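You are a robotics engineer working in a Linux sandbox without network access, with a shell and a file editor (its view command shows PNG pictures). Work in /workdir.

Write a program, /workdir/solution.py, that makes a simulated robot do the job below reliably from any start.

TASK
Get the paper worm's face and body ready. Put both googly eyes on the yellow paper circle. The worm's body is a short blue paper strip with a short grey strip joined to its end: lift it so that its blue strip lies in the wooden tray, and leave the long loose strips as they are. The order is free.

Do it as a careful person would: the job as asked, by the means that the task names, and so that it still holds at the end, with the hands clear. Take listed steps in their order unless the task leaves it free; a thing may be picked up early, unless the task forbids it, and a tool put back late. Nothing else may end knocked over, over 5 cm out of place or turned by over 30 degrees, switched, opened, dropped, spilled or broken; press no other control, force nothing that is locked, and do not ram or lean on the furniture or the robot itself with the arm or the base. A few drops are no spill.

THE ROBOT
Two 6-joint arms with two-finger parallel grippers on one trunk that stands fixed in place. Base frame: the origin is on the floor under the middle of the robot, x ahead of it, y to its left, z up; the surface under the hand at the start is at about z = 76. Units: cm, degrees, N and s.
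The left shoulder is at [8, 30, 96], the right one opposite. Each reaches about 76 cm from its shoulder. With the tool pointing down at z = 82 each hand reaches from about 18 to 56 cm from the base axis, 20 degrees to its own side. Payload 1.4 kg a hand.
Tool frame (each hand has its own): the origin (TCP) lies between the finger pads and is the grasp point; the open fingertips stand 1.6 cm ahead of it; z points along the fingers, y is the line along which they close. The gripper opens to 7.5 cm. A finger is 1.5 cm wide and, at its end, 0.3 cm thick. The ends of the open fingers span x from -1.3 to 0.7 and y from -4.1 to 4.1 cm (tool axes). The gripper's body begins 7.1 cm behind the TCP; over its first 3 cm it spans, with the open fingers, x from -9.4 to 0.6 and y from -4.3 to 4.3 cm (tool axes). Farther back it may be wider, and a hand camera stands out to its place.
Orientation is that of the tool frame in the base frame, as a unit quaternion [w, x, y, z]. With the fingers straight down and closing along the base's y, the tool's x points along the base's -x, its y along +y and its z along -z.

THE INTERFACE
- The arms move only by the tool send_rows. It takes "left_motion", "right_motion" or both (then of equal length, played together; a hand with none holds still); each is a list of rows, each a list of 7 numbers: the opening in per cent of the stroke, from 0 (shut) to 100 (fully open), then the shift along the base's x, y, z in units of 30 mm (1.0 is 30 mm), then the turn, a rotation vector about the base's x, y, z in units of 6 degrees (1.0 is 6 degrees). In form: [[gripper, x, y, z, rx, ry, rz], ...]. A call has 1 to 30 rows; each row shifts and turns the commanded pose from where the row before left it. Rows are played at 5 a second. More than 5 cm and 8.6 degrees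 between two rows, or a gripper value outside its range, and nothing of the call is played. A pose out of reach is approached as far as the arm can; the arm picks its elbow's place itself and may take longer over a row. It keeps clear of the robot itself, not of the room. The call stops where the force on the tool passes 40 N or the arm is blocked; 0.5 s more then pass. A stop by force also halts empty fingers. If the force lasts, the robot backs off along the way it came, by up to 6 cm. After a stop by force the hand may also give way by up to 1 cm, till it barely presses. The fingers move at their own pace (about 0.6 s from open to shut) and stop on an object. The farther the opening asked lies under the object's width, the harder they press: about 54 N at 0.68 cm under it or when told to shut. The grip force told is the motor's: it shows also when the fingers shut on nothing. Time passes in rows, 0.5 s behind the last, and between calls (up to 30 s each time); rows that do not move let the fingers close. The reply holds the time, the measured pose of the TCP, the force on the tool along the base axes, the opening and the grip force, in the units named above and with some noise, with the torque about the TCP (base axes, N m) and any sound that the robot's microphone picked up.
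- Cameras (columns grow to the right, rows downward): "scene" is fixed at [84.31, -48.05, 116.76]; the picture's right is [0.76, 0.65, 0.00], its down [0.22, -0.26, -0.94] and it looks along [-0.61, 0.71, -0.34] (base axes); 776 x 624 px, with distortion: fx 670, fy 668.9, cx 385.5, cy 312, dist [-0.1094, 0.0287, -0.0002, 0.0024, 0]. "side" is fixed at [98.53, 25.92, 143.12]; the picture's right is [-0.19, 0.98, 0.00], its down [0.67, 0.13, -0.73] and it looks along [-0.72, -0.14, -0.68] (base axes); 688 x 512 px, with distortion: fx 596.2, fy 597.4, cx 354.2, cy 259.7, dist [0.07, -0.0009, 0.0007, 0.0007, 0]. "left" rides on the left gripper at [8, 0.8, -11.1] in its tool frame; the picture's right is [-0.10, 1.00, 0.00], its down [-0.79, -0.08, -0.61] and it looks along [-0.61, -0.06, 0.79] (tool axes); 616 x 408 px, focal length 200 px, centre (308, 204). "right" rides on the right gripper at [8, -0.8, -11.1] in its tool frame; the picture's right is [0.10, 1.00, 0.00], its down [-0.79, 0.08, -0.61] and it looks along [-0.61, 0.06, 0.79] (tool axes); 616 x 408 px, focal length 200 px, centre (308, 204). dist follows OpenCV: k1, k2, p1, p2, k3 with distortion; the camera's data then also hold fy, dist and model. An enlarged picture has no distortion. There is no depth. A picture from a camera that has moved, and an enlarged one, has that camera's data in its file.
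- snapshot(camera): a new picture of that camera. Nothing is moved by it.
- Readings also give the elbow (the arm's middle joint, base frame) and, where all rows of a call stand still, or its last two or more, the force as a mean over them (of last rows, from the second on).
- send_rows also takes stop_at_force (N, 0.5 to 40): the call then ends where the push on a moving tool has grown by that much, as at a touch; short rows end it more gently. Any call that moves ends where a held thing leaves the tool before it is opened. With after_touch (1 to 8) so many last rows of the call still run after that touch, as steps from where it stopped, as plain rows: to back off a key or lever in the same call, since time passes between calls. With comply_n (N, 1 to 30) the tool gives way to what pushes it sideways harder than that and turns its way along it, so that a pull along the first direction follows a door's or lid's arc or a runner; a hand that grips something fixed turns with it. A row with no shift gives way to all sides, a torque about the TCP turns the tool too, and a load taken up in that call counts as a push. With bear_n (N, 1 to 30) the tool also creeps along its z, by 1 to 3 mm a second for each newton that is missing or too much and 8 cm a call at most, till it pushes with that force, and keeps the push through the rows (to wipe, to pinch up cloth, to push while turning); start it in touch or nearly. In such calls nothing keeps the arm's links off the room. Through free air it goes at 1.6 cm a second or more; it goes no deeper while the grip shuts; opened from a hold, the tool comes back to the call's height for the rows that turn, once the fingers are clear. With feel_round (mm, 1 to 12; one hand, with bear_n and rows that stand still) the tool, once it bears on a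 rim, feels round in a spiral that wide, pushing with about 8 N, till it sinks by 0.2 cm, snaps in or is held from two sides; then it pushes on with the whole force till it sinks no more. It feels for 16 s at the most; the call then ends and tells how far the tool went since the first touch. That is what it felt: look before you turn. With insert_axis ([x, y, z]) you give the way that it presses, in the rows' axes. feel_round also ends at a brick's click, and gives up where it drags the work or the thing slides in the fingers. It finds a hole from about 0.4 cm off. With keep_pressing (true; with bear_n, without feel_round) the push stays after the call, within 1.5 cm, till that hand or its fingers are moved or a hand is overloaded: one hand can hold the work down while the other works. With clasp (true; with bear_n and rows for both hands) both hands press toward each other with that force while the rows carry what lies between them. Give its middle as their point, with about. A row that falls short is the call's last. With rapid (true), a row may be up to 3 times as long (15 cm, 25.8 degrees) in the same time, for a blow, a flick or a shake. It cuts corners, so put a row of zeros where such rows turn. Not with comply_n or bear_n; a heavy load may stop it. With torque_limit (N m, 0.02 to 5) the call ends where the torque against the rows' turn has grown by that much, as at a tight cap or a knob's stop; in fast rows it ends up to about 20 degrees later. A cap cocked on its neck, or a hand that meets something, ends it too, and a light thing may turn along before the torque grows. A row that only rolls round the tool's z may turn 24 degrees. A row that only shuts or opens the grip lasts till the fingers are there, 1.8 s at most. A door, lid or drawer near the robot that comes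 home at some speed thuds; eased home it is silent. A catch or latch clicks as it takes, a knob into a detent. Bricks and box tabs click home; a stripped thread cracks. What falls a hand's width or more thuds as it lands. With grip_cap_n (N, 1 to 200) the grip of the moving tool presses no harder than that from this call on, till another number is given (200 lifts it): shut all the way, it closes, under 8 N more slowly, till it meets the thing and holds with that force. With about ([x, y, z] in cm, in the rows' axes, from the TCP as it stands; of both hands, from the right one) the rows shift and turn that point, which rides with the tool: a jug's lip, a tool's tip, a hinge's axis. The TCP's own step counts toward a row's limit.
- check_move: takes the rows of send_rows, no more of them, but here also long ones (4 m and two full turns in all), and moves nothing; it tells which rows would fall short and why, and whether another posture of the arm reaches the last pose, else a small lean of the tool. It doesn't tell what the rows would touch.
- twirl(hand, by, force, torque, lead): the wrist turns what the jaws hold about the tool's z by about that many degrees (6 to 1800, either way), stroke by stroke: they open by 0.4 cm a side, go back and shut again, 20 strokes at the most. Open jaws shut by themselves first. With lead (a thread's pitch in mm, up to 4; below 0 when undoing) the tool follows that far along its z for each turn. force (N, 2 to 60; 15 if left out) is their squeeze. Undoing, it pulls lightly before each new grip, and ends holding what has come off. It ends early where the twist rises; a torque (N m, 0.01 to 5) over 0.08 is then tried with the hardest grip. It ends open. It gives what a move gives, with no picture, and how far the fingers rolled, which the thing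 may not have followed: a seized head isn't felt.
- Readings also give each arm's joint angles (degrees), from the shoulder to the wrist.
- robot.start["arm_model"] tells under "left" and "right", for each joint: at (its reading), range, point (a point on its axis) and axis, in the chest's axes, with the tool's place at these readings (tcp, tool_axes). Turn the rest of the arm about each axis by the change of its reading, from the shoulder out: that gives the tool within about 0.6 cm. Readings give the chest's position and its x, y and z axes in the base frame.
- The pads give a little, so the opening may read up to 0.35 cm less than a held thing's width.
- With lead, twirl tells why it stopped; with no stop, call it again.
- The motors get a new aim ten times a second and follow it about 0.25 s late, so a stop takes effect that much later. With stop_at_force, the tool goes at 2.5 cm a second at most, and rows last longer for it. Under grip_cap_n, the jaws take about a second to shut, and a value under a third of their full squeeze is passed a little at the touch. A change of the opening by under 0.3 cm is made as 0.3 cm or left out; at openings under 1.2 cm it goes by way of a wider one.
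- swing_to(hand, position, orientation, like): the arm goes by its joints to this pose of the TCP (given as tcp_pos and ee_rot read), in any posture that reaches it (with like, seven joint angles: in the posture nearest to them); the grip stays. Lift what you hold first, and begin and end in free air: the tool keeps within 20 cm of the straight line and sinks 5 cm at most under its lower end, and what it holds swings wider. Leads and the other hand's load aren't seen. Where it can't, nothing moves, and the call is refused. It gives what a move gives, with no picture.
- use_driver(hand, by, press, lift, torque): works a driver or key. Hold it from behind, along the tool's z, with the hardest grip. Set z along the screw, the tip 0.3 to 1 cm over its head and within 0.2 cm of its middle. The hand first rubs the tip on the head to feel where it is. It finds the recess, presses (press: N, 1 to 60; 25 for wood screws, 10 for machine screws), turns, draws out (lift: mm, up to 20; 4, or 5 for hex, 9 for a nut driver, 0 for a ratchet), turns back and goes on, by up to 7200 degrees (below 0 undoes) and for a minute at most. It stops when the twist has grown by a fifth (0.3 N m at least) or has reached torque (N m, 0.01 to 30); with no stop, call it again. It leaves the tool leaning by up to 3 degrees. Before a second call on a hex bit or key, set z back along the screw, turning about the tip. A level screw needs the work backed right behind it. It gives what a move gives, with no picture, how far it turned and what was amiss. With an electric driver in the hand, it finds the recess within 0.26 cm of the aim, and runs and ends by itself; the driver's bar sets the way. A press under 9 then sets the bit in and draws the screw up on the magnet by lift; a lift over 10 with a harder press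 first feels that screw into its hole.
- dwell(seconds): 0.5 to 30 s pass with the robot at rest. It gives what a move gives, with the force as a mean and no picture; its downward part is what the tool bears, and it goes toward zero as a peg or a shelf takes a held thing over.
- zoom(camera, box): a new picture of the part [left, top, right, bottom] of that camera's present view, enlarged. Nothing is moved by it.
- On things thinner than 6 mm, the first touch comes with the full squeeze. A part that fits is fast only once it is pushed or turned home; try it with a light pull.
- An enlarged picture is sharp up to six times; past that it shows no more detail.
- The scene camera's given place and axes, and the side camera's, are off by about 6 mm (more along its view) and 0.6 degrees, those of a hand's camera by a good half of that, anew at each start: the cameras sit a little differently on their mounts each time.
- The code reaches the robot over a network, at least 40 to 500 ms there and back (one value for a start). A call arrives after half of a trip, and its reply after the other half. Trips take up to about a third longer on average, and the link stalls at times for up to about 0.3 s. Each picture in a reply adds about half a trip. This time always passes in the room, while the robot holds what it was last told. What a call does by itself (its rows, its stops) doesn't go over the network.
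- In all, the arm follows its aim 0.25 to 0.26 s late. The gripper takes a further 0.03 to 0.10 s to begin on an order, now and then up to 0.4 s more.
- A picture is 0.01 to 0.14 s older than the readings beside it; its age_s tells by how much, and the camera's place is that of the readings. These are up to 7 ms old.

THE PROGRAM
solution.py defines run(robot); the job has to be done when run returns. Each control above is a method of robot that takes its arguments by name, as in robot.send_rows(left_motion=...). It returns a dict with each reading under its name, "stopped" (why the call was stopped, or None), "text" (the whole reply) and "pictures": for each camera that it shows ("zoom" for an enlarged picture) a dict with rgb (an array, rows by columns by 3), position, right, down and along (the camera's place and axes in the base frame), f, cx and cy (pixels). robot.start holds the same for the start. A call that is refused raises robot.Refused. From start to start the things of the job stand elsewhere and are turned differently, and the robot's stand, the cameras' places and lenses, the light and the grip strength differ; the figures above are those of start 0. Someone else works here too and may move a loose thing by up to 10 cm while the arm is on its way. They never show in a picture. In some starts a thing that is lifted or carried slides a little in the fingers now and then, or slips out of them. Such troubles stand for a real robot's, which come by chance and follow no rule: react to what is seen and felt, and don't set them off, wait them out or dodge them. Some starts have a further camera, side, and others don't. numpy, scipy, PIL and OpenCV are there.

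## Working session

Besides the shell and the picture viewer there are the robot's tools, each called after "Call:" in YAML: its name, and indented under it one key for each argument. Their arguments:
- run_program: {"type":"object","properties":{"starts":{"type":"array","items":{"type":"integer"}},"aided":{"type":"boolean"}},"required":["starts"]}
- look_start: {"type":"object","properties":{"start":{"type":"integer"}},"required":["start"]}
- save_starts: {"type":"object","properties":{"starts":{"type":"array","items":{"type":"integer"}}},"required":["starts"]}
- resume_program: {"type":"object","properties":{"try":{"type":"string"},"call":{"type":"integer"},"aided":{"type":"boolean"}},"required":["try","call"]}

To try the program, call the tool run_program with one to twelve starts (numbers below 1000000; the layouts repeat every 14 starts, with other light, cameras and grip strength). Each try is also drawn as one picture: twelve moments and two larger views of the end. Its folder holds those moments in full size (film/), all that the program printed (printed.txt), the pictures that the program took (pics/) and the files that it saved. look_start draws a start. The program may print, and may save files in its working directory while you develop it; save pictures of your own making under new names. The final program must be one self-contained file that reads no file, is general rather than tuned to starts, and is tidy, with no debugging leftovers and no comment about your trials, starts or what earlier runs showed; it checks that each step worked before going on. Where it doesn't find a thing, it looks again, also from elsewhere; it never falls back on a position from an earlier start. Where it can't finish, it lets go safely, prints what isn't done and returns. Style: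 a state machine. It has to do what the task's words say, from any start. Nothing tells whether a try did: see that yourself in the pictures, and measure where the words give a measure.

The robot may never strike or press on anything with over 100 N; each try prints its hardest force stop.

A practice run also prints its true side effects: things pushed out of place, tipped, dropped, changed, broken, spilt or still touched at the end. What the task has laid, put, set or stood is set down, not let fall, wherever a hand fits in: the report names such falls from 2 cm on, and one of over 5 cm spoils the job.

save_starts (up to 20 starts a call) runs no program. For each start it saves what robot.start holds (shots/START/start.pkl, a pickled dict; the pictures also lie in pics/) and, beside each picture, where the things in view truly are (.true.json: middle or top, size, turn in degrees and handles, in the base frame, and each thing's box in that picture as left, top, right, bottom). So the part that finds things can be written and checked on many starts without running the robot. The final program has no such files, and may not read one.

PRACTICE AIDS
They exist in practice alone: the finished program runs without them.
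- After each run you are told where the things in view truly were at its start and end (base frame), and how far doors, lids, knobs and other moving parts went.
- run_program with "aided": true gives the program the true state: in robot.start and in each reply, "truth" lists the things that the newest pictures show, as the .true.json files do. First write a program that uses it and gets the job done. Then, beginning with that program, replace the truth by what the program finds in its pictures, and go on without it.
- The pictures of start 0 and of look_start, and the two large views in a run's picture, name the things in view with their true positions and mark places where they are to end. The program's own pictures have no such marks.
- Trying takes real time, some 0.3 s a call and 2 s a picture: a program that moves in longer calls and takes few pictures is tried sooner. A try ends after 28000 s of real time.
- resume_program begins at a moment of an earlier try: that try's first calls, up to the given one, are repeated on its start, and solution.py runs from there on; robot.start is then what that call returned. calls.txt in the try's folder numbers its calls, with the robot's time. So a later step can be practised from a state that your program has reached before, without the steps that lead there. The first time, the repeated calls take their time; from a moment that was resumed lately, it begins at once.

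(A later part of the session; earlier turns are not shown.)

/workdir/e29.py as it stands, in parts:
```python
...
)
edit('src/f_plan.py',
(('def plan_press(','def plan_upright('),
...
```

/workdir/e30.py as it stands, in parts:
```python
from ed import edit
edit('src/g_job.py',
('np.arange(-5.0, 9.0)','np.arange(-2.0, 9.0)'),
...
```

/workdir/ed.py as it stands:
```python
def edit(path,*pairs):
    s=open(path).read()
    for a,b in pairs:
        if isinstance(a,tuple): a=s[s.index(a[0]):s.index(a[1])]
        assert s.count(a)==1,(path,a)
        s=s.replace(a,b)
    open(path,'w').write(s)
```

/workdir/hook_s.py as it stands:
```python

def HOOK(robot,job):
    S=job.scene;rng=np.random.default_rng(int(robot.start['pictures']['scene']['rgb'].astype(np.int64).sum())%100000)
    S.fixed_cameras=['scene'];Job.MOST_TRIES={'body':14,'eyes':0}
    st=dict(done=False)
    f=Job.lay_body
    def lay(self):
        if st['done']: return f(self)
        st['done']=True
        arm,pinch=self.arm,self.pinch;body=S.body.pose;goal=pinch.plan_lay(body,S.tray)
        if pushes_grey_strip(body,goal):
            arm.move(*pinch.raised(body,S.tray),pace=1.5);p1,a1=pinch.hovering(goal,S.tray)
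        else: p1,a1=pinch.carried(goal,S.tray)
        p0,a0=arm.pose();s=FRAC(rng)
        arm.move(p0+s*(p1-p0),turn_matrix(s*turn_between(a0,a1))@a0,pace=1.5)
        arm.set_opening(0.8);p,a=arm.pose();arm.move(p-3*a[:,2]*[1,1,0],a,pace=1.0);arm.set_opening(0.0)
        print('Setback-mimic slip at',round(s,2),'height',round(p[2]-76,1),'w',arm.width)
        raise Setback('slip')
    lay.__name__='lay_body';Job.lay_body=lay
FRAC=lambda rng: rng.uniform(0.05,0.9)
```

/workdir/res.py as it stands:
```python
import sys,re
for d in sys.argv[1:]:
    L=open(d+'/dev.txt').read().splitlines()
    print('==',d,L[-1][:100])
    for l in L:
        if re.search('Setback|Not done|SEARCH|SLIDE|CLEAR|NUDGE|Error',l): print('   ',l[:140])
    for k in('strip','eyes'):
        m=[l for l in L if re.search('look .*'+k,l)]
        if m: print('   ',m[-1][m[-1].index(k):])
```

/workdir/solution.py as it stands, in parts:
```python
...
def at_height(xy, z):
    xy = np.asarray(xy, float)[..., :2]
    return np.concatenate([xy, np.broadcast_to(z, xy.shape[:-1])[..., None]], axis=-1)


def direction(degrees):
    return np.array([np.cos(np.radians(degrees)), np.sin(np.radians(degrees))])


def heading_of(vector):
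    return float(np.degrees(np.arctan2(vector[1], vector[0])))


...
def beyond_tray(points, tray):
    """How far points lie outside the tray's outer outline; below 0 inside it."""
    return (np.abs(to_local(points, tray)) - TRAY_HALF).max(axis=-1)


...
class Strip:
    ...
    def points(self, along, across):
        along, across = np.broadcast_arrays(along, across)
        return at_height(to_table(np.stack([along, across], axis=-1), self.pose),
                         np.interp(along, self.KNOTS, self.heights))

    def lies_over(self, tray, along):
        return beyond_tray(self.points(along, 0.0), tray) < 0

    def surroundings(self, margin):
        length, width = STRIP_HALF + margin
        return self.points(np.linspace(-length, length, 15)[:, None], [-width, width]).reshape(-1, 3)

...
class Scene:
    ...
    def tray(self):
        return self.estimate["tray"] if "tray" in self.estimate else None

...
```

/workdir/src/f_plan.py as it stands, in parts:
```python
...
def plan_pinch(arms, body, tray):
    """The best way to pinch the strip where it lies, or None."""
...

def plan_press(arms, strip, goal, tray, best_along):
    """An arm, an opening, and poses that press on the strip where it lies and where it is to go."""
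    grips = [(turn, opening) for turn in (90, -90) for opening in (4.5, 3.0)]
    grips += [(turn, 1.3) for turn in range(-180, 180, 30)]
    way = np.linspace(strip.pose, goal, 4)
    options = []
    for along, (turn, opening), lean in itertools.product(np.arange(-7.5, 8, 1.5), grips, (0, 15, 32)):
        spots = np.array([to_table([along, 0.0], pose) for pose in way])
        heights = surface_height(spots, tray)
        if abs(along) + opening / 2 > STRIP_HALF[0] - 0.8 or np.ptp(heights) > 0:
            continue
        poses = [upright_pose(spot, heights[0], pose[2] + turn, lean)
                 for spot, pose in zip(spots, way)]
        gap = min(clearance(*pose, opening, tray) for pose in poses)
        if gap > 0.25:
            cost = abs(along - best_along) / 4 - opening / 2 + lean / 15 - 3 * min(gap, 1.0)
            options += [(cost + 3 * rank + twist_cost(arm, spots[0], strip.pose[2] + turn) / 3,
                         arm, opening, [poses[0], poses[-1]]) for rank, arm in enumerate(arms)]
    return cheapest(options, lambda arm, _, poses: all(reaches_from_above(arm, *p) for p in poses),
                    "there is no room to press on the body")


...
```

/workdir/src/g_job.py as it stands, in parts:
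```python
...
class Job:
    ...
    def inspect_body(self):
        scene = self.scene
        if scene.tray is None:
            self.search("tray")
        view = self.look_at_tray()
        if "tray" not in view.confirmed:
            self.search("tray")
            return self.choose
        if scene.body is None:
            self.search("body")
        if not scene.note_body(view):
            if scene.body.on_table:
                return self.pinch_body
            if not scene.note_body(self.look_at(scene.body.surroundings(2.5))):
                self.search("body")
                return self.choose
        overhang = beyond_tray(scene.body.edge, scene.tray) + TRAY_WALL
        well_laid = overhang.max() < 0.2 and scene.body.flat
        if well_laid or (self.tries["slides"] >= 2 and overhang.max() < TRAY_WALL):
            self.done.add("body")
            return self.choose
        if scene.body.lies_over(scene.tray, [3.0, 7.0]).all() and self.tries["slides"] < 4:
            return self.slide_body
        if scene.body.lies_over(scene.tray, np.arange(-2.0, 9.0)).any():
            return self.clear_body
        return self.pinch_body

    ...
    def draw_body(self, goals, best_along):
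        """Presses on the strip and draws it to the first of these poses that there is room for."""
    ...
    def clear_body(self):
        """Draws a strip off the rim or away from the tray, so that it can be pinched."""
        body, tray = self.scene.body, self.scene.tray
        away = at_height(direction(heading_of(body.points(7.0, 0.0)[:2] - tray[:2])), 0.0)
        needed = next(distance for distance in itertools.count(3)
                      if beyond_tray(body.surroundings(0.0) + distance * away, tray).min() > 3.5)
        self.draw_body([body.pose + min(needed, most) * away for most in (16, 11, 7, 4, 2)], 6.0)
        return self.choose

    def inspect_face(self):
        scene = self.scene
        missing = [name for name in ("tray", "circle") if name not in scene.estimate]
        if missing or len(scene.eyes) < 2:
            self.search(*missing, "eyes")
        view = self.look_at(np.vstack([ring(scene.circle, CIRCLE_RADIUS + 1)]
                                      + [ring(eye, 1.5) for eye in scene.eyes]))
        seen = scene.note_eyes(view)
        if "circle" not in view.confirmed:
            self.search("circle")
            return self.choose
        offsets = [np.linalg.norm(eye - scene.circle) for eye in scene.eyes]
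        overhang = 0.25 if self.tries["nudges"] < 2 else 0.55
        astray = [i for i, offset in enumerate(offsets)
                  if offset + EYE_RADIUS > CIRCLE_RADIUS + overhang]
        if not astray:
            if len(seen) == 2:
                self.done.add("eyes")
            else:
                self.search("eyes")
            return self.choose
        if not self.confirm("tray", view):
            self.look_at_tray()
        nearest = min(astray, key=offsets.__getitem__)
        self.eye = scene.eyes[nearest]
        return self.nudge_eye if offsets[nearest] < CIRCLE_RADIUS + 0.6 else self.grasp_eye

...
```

```bash
cd /workdir && for s in 62 66; do echo == $s; sed -n '/mimic/,$p' runs/030_start$s/dev.txt | cut -c1-150 | grep -v "lay left" | grep -v "look scene" | sed 's/ look left//' | head -62; done; python3 res.py runs/030_start{60,63,64,65,67,68} | cut -c1-120 | grep -v "Not done\|: slip"
```

```text
== 62
Setback-mimic slip at 0.41 height 5.7 w 0.0
Setback in lay_body: slip
 24  48.4 RECOVER
 25  50.3   opening 2.4 -> 2.39 0.1
            body seen [ 57.85  17.69 -15.98] in tray [10.45 -6.09] -18 joint z 76.5 over 10.43
 28  53.9 INSPECT_BODY
 30  59.3   ['circle', 'tray'] strip [[-0.9, 5.2, 78.2], [-15.6, 9.0, 76.3], [-19.8, 7.2, 76.2], [-1.9, 2.7, 78.0]] z77.6 0.94
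            body seen [57.13 17.36 -8.07] in tray [ 9.73 -6.38] -10 joint z 76.8 over 9.60
 30  59.3 CLEAR_BODY
 37  79.1   touch left dz -0.02 xy [0.07 0.16] at [59.58 17.01 77.56] rot [-0.1 -0.3  0.2] [-2.1, -0.6, 3.9]
 39  83.7   drag err [0.14 0.01 0.09] [0.11 0.04 0.04] [-7.1, 2.4, 3.2]
 40  85.8 INSPECT_BODY
 43  91.4   ['circle', 'tray'] strip [[-4.9, 7.1, 78.6], [-19.6, 10.6, 76.2], [-23.8, 8.6, 76.3], [-5.7, 4.5, 78.8]] z77.5 0.94
            body seen [61.33 15.13 -3.6 ] in tray [13.82 -8.81] -6 joint z 76.5 over 13.87
 43  91.4 PINCH_BODY
 46  97.5   ['tray'] strip [[-4.9, 7.1, 78.6], [-19.6, 10.6, 76.2], [-23.8, 8.6, 76.3], [-5.7, 4.5, 78.8]] z77.5 0.94
            followed None
 46  97.5 SEARCH body
            body seen [ 61.78  16.13 -12.04] in tray [14.35 -7.79] -14 joint z 76.5 over 14.54
 47  97.5 INSPECT_BODY
 49 102.1   ['circle', 'tray'] strip [[-4.9, 7.1, 78.6], [-19.6, 10.6, 76.2], [-23.8, 8.6, 76.3], [-5.7, 4.5, 78.8]] z77.5 0.94
            body seen [ 61.68  15.84 -10.3 ] in tray [14.2  -7.99] -13 joint z 76.5 over 13.77
 49 102.1 PINCH_BODY
 51 106.2   ['tray'] strip [[-4.9, 7.1, 78.6], [-19.6, 10.6, 76.2], [-23.8, 8.6, 76.3], [-5.7, 4.5, 78.8]] z77.5 0.94
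            followed None
 51 106.2 SEARCH body
            body seen [ 61.78  16.04 -11.87] in tray [14.32 -7.8 ] -14 joint z 76.5 over 14.59
 52 106.2 INSPECT_BODY
 54 111.6   ['circle', 'tray'] strip [[-4.9, 7.1, 78.6], [-19.6, 10.6, 76.2], [-23.8, 8.6, 76.3], [-5.7, 4.5, 78.8]] z77.5 0.94
            body seen [61.06 14.66 -1.42] in tray [13.56 -9.15] -4 joint z 76.5 over 13.65
 54 111.6 PINCH_BODY
 57 117.8   ['tray'] strip [[-4.9, 7.1, 78.6], [-19.6, 10.6, 76.2], [-23.8, 8.6, 76.3], [-5.7, 4.5, 78.8]] z77.5 0.94
            followed (array([-1.47, -1.54]), np.float64(10.3))
 60 122.1   [] strip [[-4.9, 7.1, 78.6], [-19.6, 10.6, 76.2], [-23.8, 8.6, 76.3], [-5.7, 4.5, 78.9]] z77.5 0.94
            followed (array([1. , 0.7]), np.float64(-13.5))
Setback in pinch_body: the body is not where it was
 60 122.1 RECOVER
            body seen [ 61.79  16.04 -12.02] in tray [14.34 -7.79] -14 joint z 76.5 over 14.55
 62 124.3 INSPECT_BODY
 64 129.1   ['circle', 'tray'] strip [[-4.9, 7.1, 78.6], [-19.6, 10.6, 76.2], [-23.8, 8.6, 76.3], [-5.7, 4.5, 78.9]] z77.5 0.94
            body seen [61.01 14.68 -1.41] in tray [13.52 -9.13] -4 joint z 76.5 over 13.55
 64 129.1 PINCH_BODY
 67 135.1   ['tray'] strip [[-4.9, 7.1, 78.6], [-19.6, 10.6, 76.2], [-23.8, 8.6, 76.3], [-5.7, 4.5, 78.9]] z77.5 0.94
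            followed None
 67 135.1 SEARCH body
            body seen [ 61.78  16.03 -11.96] in tray [14.36 -7.82] -14 joint z 76.5 over 14.57
 68 135.1 INSPECT_BODY
 70 140.9   ['circle', 'tray'] strip [[-4.9, 7.1, 78.6], [-19.6, 10.6, 76.2], [-23.8, 8.6, 76.3], [-5.7, 4.5, 78.9]] z77.5 0.94
            body seen [61.27 14.9  -3.59] in tray [13.8  -8.92] -6 joint z 76.5 over 13.83
 70 140.9 PINCH_BODY
 73 147.1   ['tray'] strip [[-4.9, 7.1, 78.6], [-19.6, 10.6, 76.2], [-23.8, 8.6, 76.3], [-5.7, 4.5, 78.9]] z77.5 0.94
            followed None
 73 147.1 SEARCH body
            body seen [ 61.78  16.03 -12.  ] in tray [14.38 -7.81] -14 joint z 76.5 over 14.59
 74 147.1 INSPECT_BODY
 76 151.8   ['circle', 'tray'] strip [[-4.9, 7.1, 78.6], [-19.6, 10.6, 76.2], [-23.8, 8.6, 76.3], [-5.7, 4.5, 78.9]] z77.5 0.94
            body seen [ 62.15  15.72 -10.03] in tray [14.7  -8.07] -12 joint z 76.5 over 14.02
 76 151.8 PINCH_BODY
 78 155.8   ['tray'] strip [[-4.9, 7.1, 78.6], [-19.6, 10.6, 76.2], [-23.8, 8.6, 76.3], [-5.7, 4.5, 78.9]] z77.5 0.94
            followed None
 78 155.8 SEARCH body
            body seen [ 61.79  15.99 -11.97] in tray [14.37 -7.8 ] -14 joint z 76.5 over 14.59
== 66
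Setback-mimic slip at 0.17 height 19.4 w 0.0
Setback in lay_body: slip
 25  48.7 RECOVER
 26  51.1   opening 2.4 -> 2.39 0.0
 28  53.4 INSPECT_BODY
 30  57.5   ['circle', 'tray'] strip [[6.3, 20.8, 76.2], [18.7, 31.4, 76.1], [14.0, 30.9, 76.3], [2.3, 21.4, 76.0]] z76.5 0.96
 30  57.5 PINCH_BODY
 33  62.5   [] strip [[6.3, 20.8, 76.2], [18.7, 31.4, 76.1], [14.0, 30.9, 76.3], [2.3, 21.4, 76.0]] z76.5 0.96
            followed None
 33  62.5 SEARCH body
 37  68.3   ['circle', 'tray'] strip [[6.3, 20.8, 76.2], [18.7, 31.4, 76.1], [14.0, 30.9, 76.3], [2.3, 21.4, 76.0]] z76.5 0.96
 39  72.5   ['tray'] strip [[6.3, 20.8, 76.2], [18.7, 31.4, 76.1], [14.0, 30.9, 76.3], [2.3, 21.4, 76.0]] z76.5 0.96
 41  76.2   ['tray'] strip [[6.3, 20.8, 76.2], [18.7, 31.4, 76.1], [14.0, 30.9, 76.3], [2.3, 21.4, 76.0]] z76.5 0.96
 44  83.3   look right ['circle', 'tray'] strip [[31.1, 22.6, 76.0], [18.5, 31.4, 76.2], [13.9, 31.1, 76.4], [29.3, 20.4, 76.1]] z76.4 0.97
 47  90.6   [] strip [[6.3, 20.8, 76.2], [18.7, 31.4, 76.1], [14.0, 30.9, 76.3], [2.3, 21.4, 76.0]] z76.5 0.96
 49  95.3   []
 51  98.8   []
 53 102.6   ['circle', 'tray'] strip [[31.1, 22.6, 76.0], [18.5, 31.4, 76.2], [13.9, 31.1, 76.4], [29.3, 20.4, 76.1]] z76.4 0.97
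Setback in pinch_body: not found: body
 53 102.6 RECOVER
 54 102.6 INSPECT_BODY
 56 106.5   ['circle', 'tray'] strip [[6.3, 20.8, 76.2], [18.7, 31.4, 76.1], [14.0, 30.9, 76.3], [2.3, 21.4, 76.0]] z76.5 0.96
 56 106.5 PINCH_BODY
 59 111.6   [] strip [[6.3, 20.8, 76.2], [18.7, 31.4, 76.1], [14.0, 30.9, 76.3], [2.3, 21.4, 76.0]] z76.5 0.96
            followed None
 59 111.6 SEARCH body
 63 118.1   ['circle'] strip [[6.3, 20.8, 76.2], [18.7, 31.4, 76.1], [14.0, 30.9, 76.3], [2.3, 21.4, 76.0]] z76.5 0.96
 65 121.2   ['tray'] strip [[6.3, 20.8, 76.2], [18.7, 31.4, 76.1], [14.0, 30.9, 76.3], [2.3, 21.4, 76.0]] z76.5 0.96
 67 125.1   [] strip [[6.3, 20.8, 76.2], [18.7, 31.4, 76.1], [14.0, 30.9, 76.3], [2.3, 21.4, 76.0]] z76.5 0.96
 70 132.6   look right [] strip [[31.1, 22.6, 76.0], [18.5, 31.4, 76.2], [13.9, 31.1, 76.4], [29.3, 20.4, 76.1]] z76.4 0.97
 73 140.3   [] strip [[6.3, 20.8, 76.2], [18.7, 31.4, 76.1], [14.0, 30.9, 76.3], [2.3, 21.4, 76.0]] z76.5 0.96
 75 144.6   []
 77 148.2   ['circle'] strip [[6.3, 20.8, 76.2], [18.7, 31.4, 76.1], [14.0, 30.9, 76.3], [2.3, 21.4, 76.0]] z76.5 0.96
 79 152.1   ['circle', 'tray'] strip [[31.1, 22.6, 76.0], [18.5, 31.4, 76.2], [13.9, 31.1, 76.4], [29.3, 20.4, 76.1]] z76.4 0.97
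Setback in pinch_body: not found: body
 79 152.1 RECOVER
 80 152.1 INSPECT_BODY
 82 156.8   ['circle', 'tray'] strip [[6.3, 20.8, 76.2], [18.7, 31.4, 76.1], [14.0, 30.9, 76.3], [2.3, 21.4, 76.0]] z76.5 0.96
 82 156.8 PINCH_BODY
 85 162.2   [] strip [[6.3, 20.8, 76.2], [18.7, 31.4, 76.1], [14.0, 30.9, 76.3], [2.3, 21.4, 76.0]] z76.5 0.96
            followed None
 85 162.2 SEARCH body
 88 168.7   ['circle'] strip [[6.3, 20.8, 76.2], [18.7, 31.4, 76.1], [14.0, 30.9, 76.3], [2.3, 21.4, 76.0]] z76.5 0.96
 90 172.1   ['tray'] strip [[6.3, 20.8, 76.2], [18.7, 31.4, 76.1], [14.0, 30.9, 76.3], [2.3, 21.4, 76.0]] z76.5 0.96
 92 175.9   ['circle'] strip [[6.3, 20.8, 76.2], [18.7, 31.4, 76.1], [14.0, 30.9, 76.3], [2.3, 21.4, 76.0]] z76.5 0.96
 94 179.7   [] strip [[31.1, 22.6, 76.0], [18.5, 31.4, 76.2], [13.9, 31.1, 76.4], [29.3, 20.4, 76.1]] z76.4 0.97
 96 184.6   [] strip [[6.3, 20.8, 76.2], [18.7, 31.4, 76.1], [14.0, 30.9, 76.3], [2.3, 21.4, 76.0]] z76.5 0.96
 98 189.1   []
100 192.7   [] strip [[6.3, 20.8, 76.2], [18.7, 31.4, 76.1], [14.0, 30.9, 76.3], [2.3, 21.4, 76.0]] z76.5 0.96
102 196.7   ['circle', 'tray'] strip [[31.1, 22.6, 76.0], [18.5, 31.4, 76.2], [13.9, 31.1, 76.4], [29.3, 20.4, 76.1]] z76.4 0.97
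Setback in pinch_body: not found: body
102 196.7 RECOVER
103 196.7 FINISH
Not done: the body's blue strip is not seen to lie in the tray.
Not done: the eyes are not both seen to lie on the circle.
cpu 12 done set() {'body': 16, ('body', 'missed'): 3}
== runs/030_start60 cpu 4 done {'body'} {'body': 3, 'slides': 0}
    Setback-mimic slip at 0.23 height 6.7 w 0.0
    strip [[9.5, -4.1, 76.5], [-4.5, 2.6, 76.6], [-8.8, 1.7, 78.1], [8.1, -6.4, 76.6]] z77.1 0.96
== runs/030_start63 cpu 7 done {'body'} {'body': 4, 'slides': 0}
    Setback-mimic slip at 0.37 height 19.6 w 0.15
     32  63.9 CLEAR_BODY
    strip [[-8.9, 3.3, 76.5], [4.9, -3.8, 76.6], [9.1, -3.1, 78.3], [-7.5, 5.5, 76.6]] z77.1 0.96
== runs/030_start64 cpu 4 done {'body'} {'body': 3, 'slides': 0}
    Setback-mimic slip at 0.51 height 19.4 w 0.15
    strip [[-9.5, 2.6, 76.5], [4.2, -4.5, 76.6], [8.6, -3.7, 77.9], [-8.0, 4.9, 76.6]] z77.2 0.96
== runs/030_start65 cpu 3 done {'body'} {'body': 3, 'slides': 0}
    Setback-mimic slip at 0.26 height 6.6 w 0.0
    strip [[-6.7, -5.7, 76.5], [6.6, 2.1, 77.2], [8.1, 6.3, 78.4], [-8.0, -3.2, 76.6]] z77.4 0.96
== runs/030_start67 cpu 4 done {'body'} {'body': 3, 'slides': 0}
    Setback-mimic slip at 0.43 height 6.4 w 0.0
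    strip [[8.8, 3.4, 76.5], [-5.8, -1.6, 76.6], [-8.3, -5.2, 78.1], [9.4, 0.7, 76.6]] z77.1 0.96
== runs/030_start68 cpu 3 done {'body'} {'body': 3, 'slides': 0}
    Setback-mimic slip at 0.33 height 6.5 w 0.0
    strip [[6.6, 5.8, 76.5], [-6.6, -1.9, 77.0], [-8.4, -6.1, 78.3], [7.8, 3.4, 76.6]] z77.3 0.97
```

```bash
cd /workdir && python3 ts.py 030_start66:30,33,47,51 030_start62:43,46 | cut -c1-250
```

```text
030_start66 30 tray ([38.4, 31.1, 77.2], -85.0) est [38.7 30.8 95.4] [[[63.6, 2.1, 76.0], [71.3, 15.4, 76.2], [70.6, 20.0, 76.4], [61.3, 3.7, 76.1]]]
030_start66 33 tray ([38.4, 31.1, 77.2], -85.0) est [38.7 30.8 95.4] [[[63.6, 2.1, 76.0], [71.3, 15.4, 76.2], [70.6, 20.0, 76.4], [61.3, 3.7, 76.1]]]
030_start66 47 tray ([38.4, 31.1, 77.2], -85.0) est [38.3 30.9 95.3] [[[63.6, 2.1, 76.0], [71.3, 15.4, 76.2], [70.6, 20.0, 76.4], [61.3, 3.7, 76.1]]]
030_start66 51 tray [] est [38.3 30.9 95.3] [[[63.6, 2.1, 76.0], [71.3, 15.4, 76.2], [70.6, 20.0, 76.4], [61.3, 3.7, 76.1]]]
030_start62 43 tray ([47.3, 23.2, 77.2], -178.0) est [47.2 23.3  2.4] [[[52.4, 16.3, 78.6], [67.3, 13.3, 76.2], [71.4, 15.4, 76.3], [53.2, 18.9, 78.8]]]
    found [61.3 15.1 -3.6] [76.  76.  76.  76.1 76.2 76.4 76.5 76.6 76.7 76.7 76.7 76.6 76.5]
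030_start62 46 tray ([47.3, 23.2, 77.2], -178.0) est [47.1 23.4  2.4] [[[52.4, 16.3, 78.6], [67.3, 13.3, 76.2], [71.4, 15.4, 76.3], [53.2, 18.9, 78.8]]]
```

View /workdir/v/a.png

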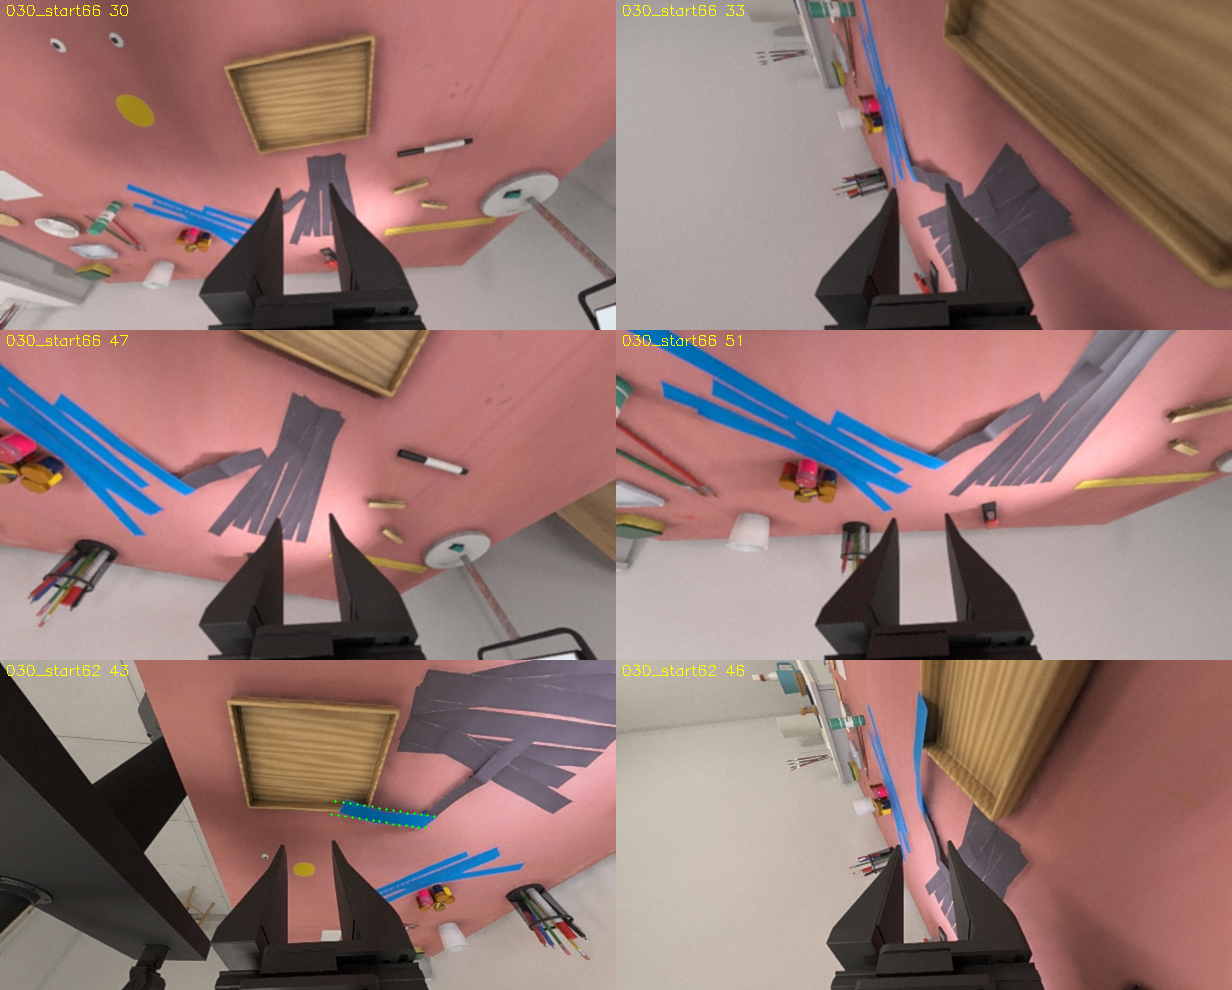

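```bash
cd /workdir && cat > e31.py <<'E'
from ed import edit
edit('src/g_job.py',
('''        if scene.body.lies_over(scene.tray, np.arange(-2.0, 9.0)).any():
            return self.clear_body
''','''        if scene.body.lies_over(scene.tray, np.arange(-2.0, 9.0)).any() \\
                or (self.tries["pinches"] and overhang.min() < 1.5):
            return self.clear_body
'''),
('''        scene = self.scene
        self.done.clear()
        pinch = plan_pinch(''','''        scene = self.scene
        self.done.clear()
        self.tries["pinches"] += 1
        pinch = plan_pinch('''),
(('''        body, tray = self.scene.body, self.scene.tray
        away =''','''    def inspect_face(self):'''),
'''        self.tries["pinches"] = 0
        self.draw_body(clearing_goals(self.scene.body, self.scene.tray), 6.0)
        return self.choose

'''))
edit('src/f_plan.py',
('''def plan_press(''','''def clearing_goals(strip, tray):
    """Poses of the strip clear of the tray, the easiest first; then poses part of the way there."""
    outward = heading_of(strip.points(7.0, 0.0)[:2] - tray[:2])
    options = []
    for swerve in (0, 30, -30, 60, -60):
        step = at_height(direction(outward + swerve), 0.0)
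        needed = next(count for count in itertools.count(3) if beyond_tray(
            strip.surroundings(0.0) + count * step, tray).min() > 3.0)
        options += [(needed * (1 + abs(swerve) / 50) + 40 * (1 - share),
                     strip.pose + share * needed * step) for share in (1.0, 0.6, 0.3)]
    return [goal for _, goal in sorted(options, key=lambda option: option[0])]


def plan_press('''))
E
python3 e31.py && sed -i 's/FRAC=lambda rng: rng.uniform(0.05,0.9)/FRAC=lambda rng: rng.uniform(0.3,0.8)/' hook_s.py && cat src/*.py dev2.py hook_s.py > solution.py && python3 -c "import solution" && echo ok
```

```text
ok
```

Call:
run_program:
  starts: [62,60,69,70,71,75]
  aided: true

```text
start 62: the program ran to its end; ended at 224 s after 105 calls; force stops 0; side effects: none; picture: runs/031_start62/film.png
truly, at the start (base frame, cm): googly eye middle [39.0, 2.0, 76.2], turned -90.0 degrees; paper circle middle [48.0, -2.0, 76.0], its own corners [[46.1, -0.1, 76.0], [46.1, -3.9, 76.0], [49.9, -3.9, 76.0], [49.9, -0.1, 76.0]], 100% lying open; googly eye middle [39.0, -6.0, 76.2], turned -90.0 degrees; folded paper strip middle [69.4, 11.8, 76.4], its own corners [[58.7, 9.1, 76.0], [73.9, 11.1, 76.2], [77.1, 14.4, 76.3], [58.6, 11.8, 76.1]], 94% lying open; wooden tray top [47.3, 23.2, 76.5], turned -178.0 degrees; wooden tray middle [47.3, 23.2, 77.2], turned -178.0 degrees; pen cap middle [59.7, 45.5, 76.6], turned -171.0 degrees; felt pen middle [58.8, 50.9, 76.6], turned -171.0 degrees
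truly, at the end (base frame, cm): googly eye middle [39.0, 2.0, 76.2], turned -90.0 degrees; paper circle middle [48.0, -2.0, 76.0], its own corners [[46.1, -0.1, 76.0], [46.1, -3.9, 76.0], [49.9, -3.9, 76.0], [49.9, -0.1, 76.0]], 100% lying open; googly eye middle [39.0, -6.0, 76.2], turned -90.0 degrees; folded paper strip middle [50.6, 22.4, 77.3], its own corners [[40.6, 26.2, 78.0], [54.0, 19.3, 76.9], [58.3, 20.0, 78.4], [42.1, 28.5, 77.7]], 94% lying open; wooden tray top [48.9, 23.0, 76.5], turned -178.0 degrees
truly, parts that move: peg's sprung half turns from 0 (shut) to 14 (open) degrees: -0 at the start, -0 to -0 on the way, -0 at the end

start 60: the program ran to its end; ended at 137 s after 64 calls; force stops 0; side effects: none; picture: runs/031_start60/film.png
truly, at the start (base frame, cm): googly eye middle [39.0, 7.0, 76.2], turned -90.0 degrees; paper circle middle [48.0, 3.0, 76.0], its own corners [[46.1, 4.9, 76.0], [46.1, 1.1, 76.0], [49.9, 1.1, 76.0], [49.9, 4.9, 76.0]], 100% lying open; googly eye middle [39.0, -1.0, 76.2], turned -90.0 degrees; folded paper strip middle [69.4, 16.8, 76.4], its own corners [[58.7, 14.1, 76.0], [73.9, 16.1, 76.2], [77.1, 19.5, 76.3], [58.6, 16.8, 76.1]], 94% lying open; wooden tray top [47.0, 19.4, 76.5], turned -165.0 degrees; wooden tray middle [47.0, 19.4, 77.2], turned -165.0 degrees
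truly, at the end (base frame, cm): googly eye middle [39.0, 7.0, 76.2], turned -90.0 degrees; paper circle middle [48.0, 3.0, 76.0], its own corners [[46.1, 4.9, 76.0], [46.1, 1.1, 76.0], [49.9, 1.1, 76.0], [49.9, 4.9, 76.0]], 100% lying open; googly eye middle [39.0, -1.0, 76.2], turned -90.0 degrees; folded paper strip middle [47.8, 20.2, 77.1], its own corners [[36.8, 20.9, 76.5], [52.0, 18.2, 76.6], [55.9, 20.2, 78.1], [37.5, 23.5, 76.6]], 95% lying open; wooden tray top [47.0, 19.4, 76.5], turned -165.0 degrees; wooden tray middle [47.0, 19.4, 77.2], turned -165.0 degrees
truly, parts that move: peg's sprung half turns from 0 (shut) to 14 (open) degrees: -0 at the start, -0 to -0 on the way, -0 at the end

start 69: the program ran to its end; ended at 139 s after 70 calls; force stops 0; side effects: none; picture: runs/031_start69/film.png
truly, at the start (base frame, cm): googly eye middle [29.0, -3.0, 76.2], turned -90.0 degrees; paper circle middle [38.0, -7.0, 76.0], its own corners [[36.1, -5.1, 76.0], [36.1, -8.9, 76.0], [39.9, -8.9, 76.0], [39.9, -5.1, 76.0]], 100% lying open; googly eye middle [29.0, -11.0, 76.2], turned -90.0 degrees; folded paper strip middle [59.4, 6.8, 76.4], its own corners [[48.7, 4.1, 76.0], [63.9, 6.1, 76.2], [67.1, 9.5, 76.3], [48.6, 6.8, 76.1]], 94% lying open; wooden tray top [34.1, 21.8, 76.5], turned 137.0 degrees; wooden tray middle [34.1, 21.8, 77.2], turned 137.0 degrees; pen cap middle [49.7, 40.5, 76.6], turned -171.0 degrees; paper strip middle [63.8, 20.9, 76.1], its own corners [[78.7, 19.6, 76.2], [49.4, 24.6, 76.2], [48.9, 21.9, 76.1], [78.2, 17.1, 76.1]], 100% lying open; paper strip middle [64.1, 21.8, 76.1], its own corners [[79.0, 22.8, 76.3], [49.3, 23.1, 76.1], [49.3, 20.5, 76.1], [79.0, 20.6, 76.2]], 100%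 lying open; paper strip middle [64.2, 24.6, 76.0], its own corners [[79.1, 25.7, 76.1], [49.3, 25.9, 76.1], [49.3, 23.3, 76.1], [79.0, 23.1, 76.1]], 100% lying open; paper strip middle [64.2, 27.2, 76.1], its own corners [[79.0, 28.1, 76.1], [49.3, 28.5, 76.2], [49.3, 26.0, 76.2], [79.1, 25.9, 76.1]], 100% lying open; paper strip middle [63.6, 28.2, 76.1], its own corners [[78.0, 31.2, 76.1], [48.7, 27.5, 76.1], [49.2, 24.9, 76.3], [78.6, 28.6, 76.0]], 100% lying open; felt pen middle [48.8, 45.9, 76.6], turned -171.0 degrees; paper strip middle [63.6, 30.0, 76.1], its own corners [[77.4, 34.8, 76.1], [49.0, 27.7, 76.1], [49.7, 25.2, 76.0], [78.1, 32.2, 76.1]], 100% lying open; folded paper strip middle [66.0, 13.8, 76.5], its own corners [[65.7, 22.1, 76.3], [63.8, 5.9, 76.2], [66.8, 9.5, 76.3], [69.1, 24.4, 76.1]], 94% lying open; peg's sprung half middle [59.2, 43.4, 77.1], turned to -0.0 degrees (shut 0.0, open 14.0)
truly, at the end (base frame, cm): googly eye middle [29.0, -3.0, 76.2], turned -90.0 degrees; paper circle middle [38.0, -7.0, 76.0], its own corners [[36.1, -5.1, 76.0], [36.1, -8.9, 76.0], [39.9, -8.9, 76.0], [39.9, -5.1, 76.0]], 100% lying open; googly eye middle [29.0, -11.0, 76.2], turned -90.0 degrees; folded paper strip middle [34.5, 19.8, 77.4], its own corners [[29.7, 29.7, 76.5], [34.9, 15.2, 77.2], [38.7, 12.8, 78.4], [32.3, 30.4, 76.6]], 96% lying open; wooden tray top [34.1, 21.8, 76.5], turned 137.0 degrees; wooden tray middle [34.1, 21.8, 77.2], turned 137.0 degrees; glue cap middle [59.0, -27.0, 83.4], turned -90.0 degrees; folded paper strip middle [42.7, 14.8, 77.9], its own corners [[50.6, 16.8, 76.8], [34.7, 15.3, 77.1], [38.7, 13.1, 78.3], [53.3, 13.8, 76.1]], 91% lying open
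truly, parts that move: peg's sprung half turns from 0 (shut) to 14 (open) degrees: -0 at the start, -0 to -0 on the way, -0 at the end

start 70: the program ran to its end; ended at 98 s after 57 calls; force stops 0; side effects: none; picture: runs/031_start70/film.png
truly, at the start (base frame, cm): googly eye middle [34.0, 2.0, 76.2], turned -90.0 degrees; paper circle middle [43.0, -2.0, 76.0], its own corners [[41.1, -0.1, 76.0], [41.1, -3.9, 76.0], [44.9, -3.9, 76.0], [44.9, -0.1, 76.0]], 100% lying open; googly eye middle [34.0, -6.0, 76.2], turned -90.0 degrees; folded paper strip middle [64.4, 11.8, 76.4], its own corners [[53.7, 9.1, 76.0], [68.9, 11.1, 76.2], [72.1, 14.5, 76.3], [53.6, 11.8, 76.1]], 94% lying open; wooden tray top [34.0, 26.2, 76.5], turned 87.0 degrees; wooden tray middle [34.0, 26.2, 77.2], turned 87.0 degrees; glue cap middle [64.0, -22.0, 83.4], turned -90.0 degrees; glue stick middle [64.0, -22.0, 80.3], turned -90.0 degrees
truly, at the end (base frame, cm): googly eye middle [34.0, 2.0, 76.2], turned -90.0 degrees; paper circle middle [43.0, -2.0, 76.0], its own corners [[41.1, -0.1, 76.0], [41.1, -3.9, 76.0], [44.9, -3.9, 76.0], [44.9, -0.1, 76.0]], 100% lying open; googly eye middle [34.0, -6.0, 76.2], turned -90.0 degrees; folded paper strip middle [34.3, 24.9, 77.3], its own corners [[27.8, 33.9, 76.5], [35.4, 20.4, 77.0], [39.5, 18.7, 78.3], [30.4, 35.0, 76.6]], 95% lying open; wooden tray top [34.0, 26.2, 76.5], turned 87.0 degrees; wooden tray middle [34.0, 26.2, 77.2], turned 87.0 degrees; folded paper strip middle [43.1, 21.4, 77.9], its own corners [[50.4, 24.7, 76.9], [35.2, 20.5, 76.9], [39.5, 19.0, 78.2], [53.7, 22.4, 76.0]], 93% lying open
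truly, parts that move: peg's sprung half turns from 0 (shut) to 14 (open) degrees: -0 at the start, -0 to -0 on the way, -0 at the end

start 71: the program ran to its end; ended at 221 s after 107 calls; force stops 0; side effects: none; picture: runs/031_start71/film.png
truly, at the start (base frame, cm): googly eye middle [29.0, 2.0, 76.2], turned -90.0 degrees; paper circle middle [38.0, -2.0, 76.0], its own corners [[36.1, -0.1, 76.0], [36.1, -3.9, 76.0], [39.9, -3.9, 76.0], [39.9, -0.1, 76.0]], 100% lying open; googly eye middle [29.0, -6.0, 76.2], turned -90.0 degrees; folded paper strip middle [59.4, 11.8, 76.4], its own corners [[48.7, 9.1, 76.0], [63.9, 11.1, 76.2], [67.1, 14.5, 76.3], [48.6, 11.8, 76.1]], 94% lying open; wooden tray top [37.1, 18.4, 76.5], turned -3.0 degrees; wooden tray middle [37.1, 18.4, 77.2], turned -3.0 degrees; glue cap middle [59.0, -22.0, 83.4], turned -90.0 degrees; glue stick middle [59.0, -22.0, 80.3], turned -90.0 degrees; glue stick knob middle [59.0, -22.0, 76.6], turned to -0.0 degrees (shut 0.0, open 360.0); pen cap middle [49.7, 45.5, 76.6], turned -171.0 degrees; paper strip middle [63.8, 25.9, 76.1], its own corners [[78.7, 24.6, 76.2], [49.4, 29.6, 76.2], [48.9, 26.9, 76.1], [78.2, 22.1, 76.1]], 100% lying open; paper strip middle [63.7, -4.6, 76.1], its own corners [[73.0, 7.2, 76.1], [52.8, -14.6, 76.1], [54.6, -16.4, 76.1], [74.8, 5.5, 76.1]], 100% lying open; paper strip middle [64.1, 26.8, 76.1], its own corners [[79.0, 27.8, 76.3], [49.3, 28.1, 76.1], [49.3, 25.5, 76.1], [79.0, 25.6, 76.2]], 100% lying open; folded paper strip middle [66.0, 18.8, 76.5], its own corners [[65.7, 27.1, 76.3], [63.8, 10.9, 76.2], [66.8, 14.5, 76.3], [69.1, 29.4, 76.1]], 94% lying open; paper strip middle [64.2, 29.6, 76.0], its own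 corners [[79.1, 30.7, 76.1], [49.3, 30.9, 76.1], [49.3, 28.3, 76.1], [79.0, 28.1, 76.1]], 100% lying open; paper strip middle [64.2, 32.2, 76.1], its own corners [[79.0, 33.1, 76.1], [49.3, 33.5, 76.2], [49.3, 31.0, 76.2], [79.1, 30.9, 76.1]], 100% lying open
truly, at the end (base frame, cm): googly eye middle [29.0, 2.0, 76.2], turned -90.0 degrees; paper circle middle [38.0, -2.0, 76.0], its own corners [[36.1, -0.1, 76.0], [36.1, -3.9, 76.0], [39.9, -3.9, 76.0], [39.9, -0.1, 76.0]], 100% lying open; googly eye middle [29.0, -6.0, 76.2], turned -90.0 degrees; folded paper strip middle [40.7, 17.2, 77.4], its own corners [[31.1, 22.1, 78.2], [43.9, 13.8, 76.7], [48.2, 14.2, 78.1], [32.9, 24.2, 78.1]], 94% lying open; wooden tray top [39.7, 18.0, 76.5], turned -6.0 degrees; wooden tray middle [39.7, 18.0, 77.2], turned -6.0 degrees; glue cap middle [59.0, -22.0, 83.4], turned -90.0 degrees
truly, parts that move: glue stick knob turns from 0 (shut) to 360 (open) degrees: -0 at the start, -0 to -0 on the way, -0 at the end; peg's sprung half turns from 0 (shut) to 14 (open) degrees: -0 at the start, -0 to -0 on the way, -0 at the end

start 75: the program ran to its end; ended at 128 s after 65 calls; force stops 0; side effects: none; picture: runs/031_start75/film.png
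truly, at the start (base frame, cm): googly eye middle [29.0, 12.0, 76.2], turned -90.0 degrees; paper circle middle [38.0, 8.0, 76.0], its own corners [[36.1, 9.9, 76.0], [36.1, 6.1, 76.0], [39.9, 6.1, 76.0], [39.9, 9.9, 76.0]], 100% lying open; googly eye middle [29.0, 4.0, 76.2], turned -90.0 degrees; folded paper strip middle [59.4, 21.8, 76.4], its own corners [[48.7, 19.1, 76.0], [63.9, 21.1, 76.2], [67.1, 24.5, 76.3], [48.6, 21.8, 76.1]], 94% lying open; wooden tray top [36.1, 25.2, 76.5], turned 170.0 degrees; wooden tray middle [36.1, 25.2, 77.2], turned 170.0 degrees; glue cap middle [59.0, -12.0, 83.4], turned -90.0 degrees; glue stick middle [59.0, -12.0, 80.3], turned -90.0 degrees; pen cap middle [49.7, 55.5, 76.6], turned -171.0 degrees; glue stick knob middle [59.0, -12.0, 76.6], turned to -0.0 degrees (shut 0.0, open 360.0); paper strip middle [63.8, 35.9, 76.1], its own corners [[78.7, 34.6, 76.2], [49.4, 39.6, 76.2], [49.0, 36.9, 76.1], [78.2, 32.1, 76.1]], 100% lying open; paper strip middle [64.1, 36.8, 76.1], its own corners [[79.0, 37.8, 76.3], [49.3, 38.1, 76.1], [49.3, 35.5, 76.1], [79.0, 35.6, 76.2]], 100% lying open; folded paper strip middle [66.0, 28.8, 76.5], its own corners [[65.7, 37.1, 76.3], [63.8, 20.9, 76.2], [66.8, 24.5, 76.3], [69.1, 39.4, 76.1]], 94% lying open; paper strip middle [64.2, 39.6, 76.0], its own corners [[79.1, 40.7, 76.1], [49.3, 40.9, 76.1], [49.3, 38.3, 76.1], [79.0, 38.1, 76.1]], 100% lying open; paper strip middle [64.2, 42.2, 76.1], its own corners [[79.0, 43.1, 76.1], [49.3, 43.5, 76.2], [49.3, 41.0, 76.2], [79.1, 40.9, 76.1]], 100% lying open; paper strip middle [63.6, 43.2, 76.1], its own corners [[78.0, 46.2, 76.1], [48.7, 42.5, 76.1], [49.2, 39.9, 76.3], [78.6, 43.6, 76.0]], 100% lying open
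truly, at the end (base frame, cm): googly eye middle [29.0, 12.0, 76.2], turned -90.0 degrees; paper circle middle [38.0, 8.0, 76.0], its own corners [[36.1, 9.9, 76.0], [36.1, 6.1, 76.0], [39.9, 6.1, 76.0], [39.9, 9.9, 76.0]], 100% lying open; googly eye middle [29.0, 4.0, 76.2], turned -90.0 degrees; folded paper strip middle [37.0, 25.1, 77.1], its own corners [[27.4, 30.5, 76.5], [40.0, 21.5, 76.6], [44.4, 21.7, 78.0], [29.2, 32.6, 76.6]], 96% lying open; wooden tray top [36.1, 25.2, 76.5], turned 170.0 degrees; wooden tray middle [36.1, 25.2, 77.2], turned 170.0 degrees; folded paper strip middle [46.6, 25.5, 77.8], its own corners [[52.1, 31.4, 76.9], [39.8, 21.5, 76.5], [44.2, 21.9, 77.9], [56.0, 30.4, 76.1]], 92% lying open
truly, parts that move: glue stick knob turns from 0 (shut) to 360 (open) degrees: -0 at the start, -0 to -0 on the way, -0 at the end; peg's sprung half turns from 0 (shut) to 14 (open) degrees: -0 at the start, -0 to -0 on the way, -0 at the end
```

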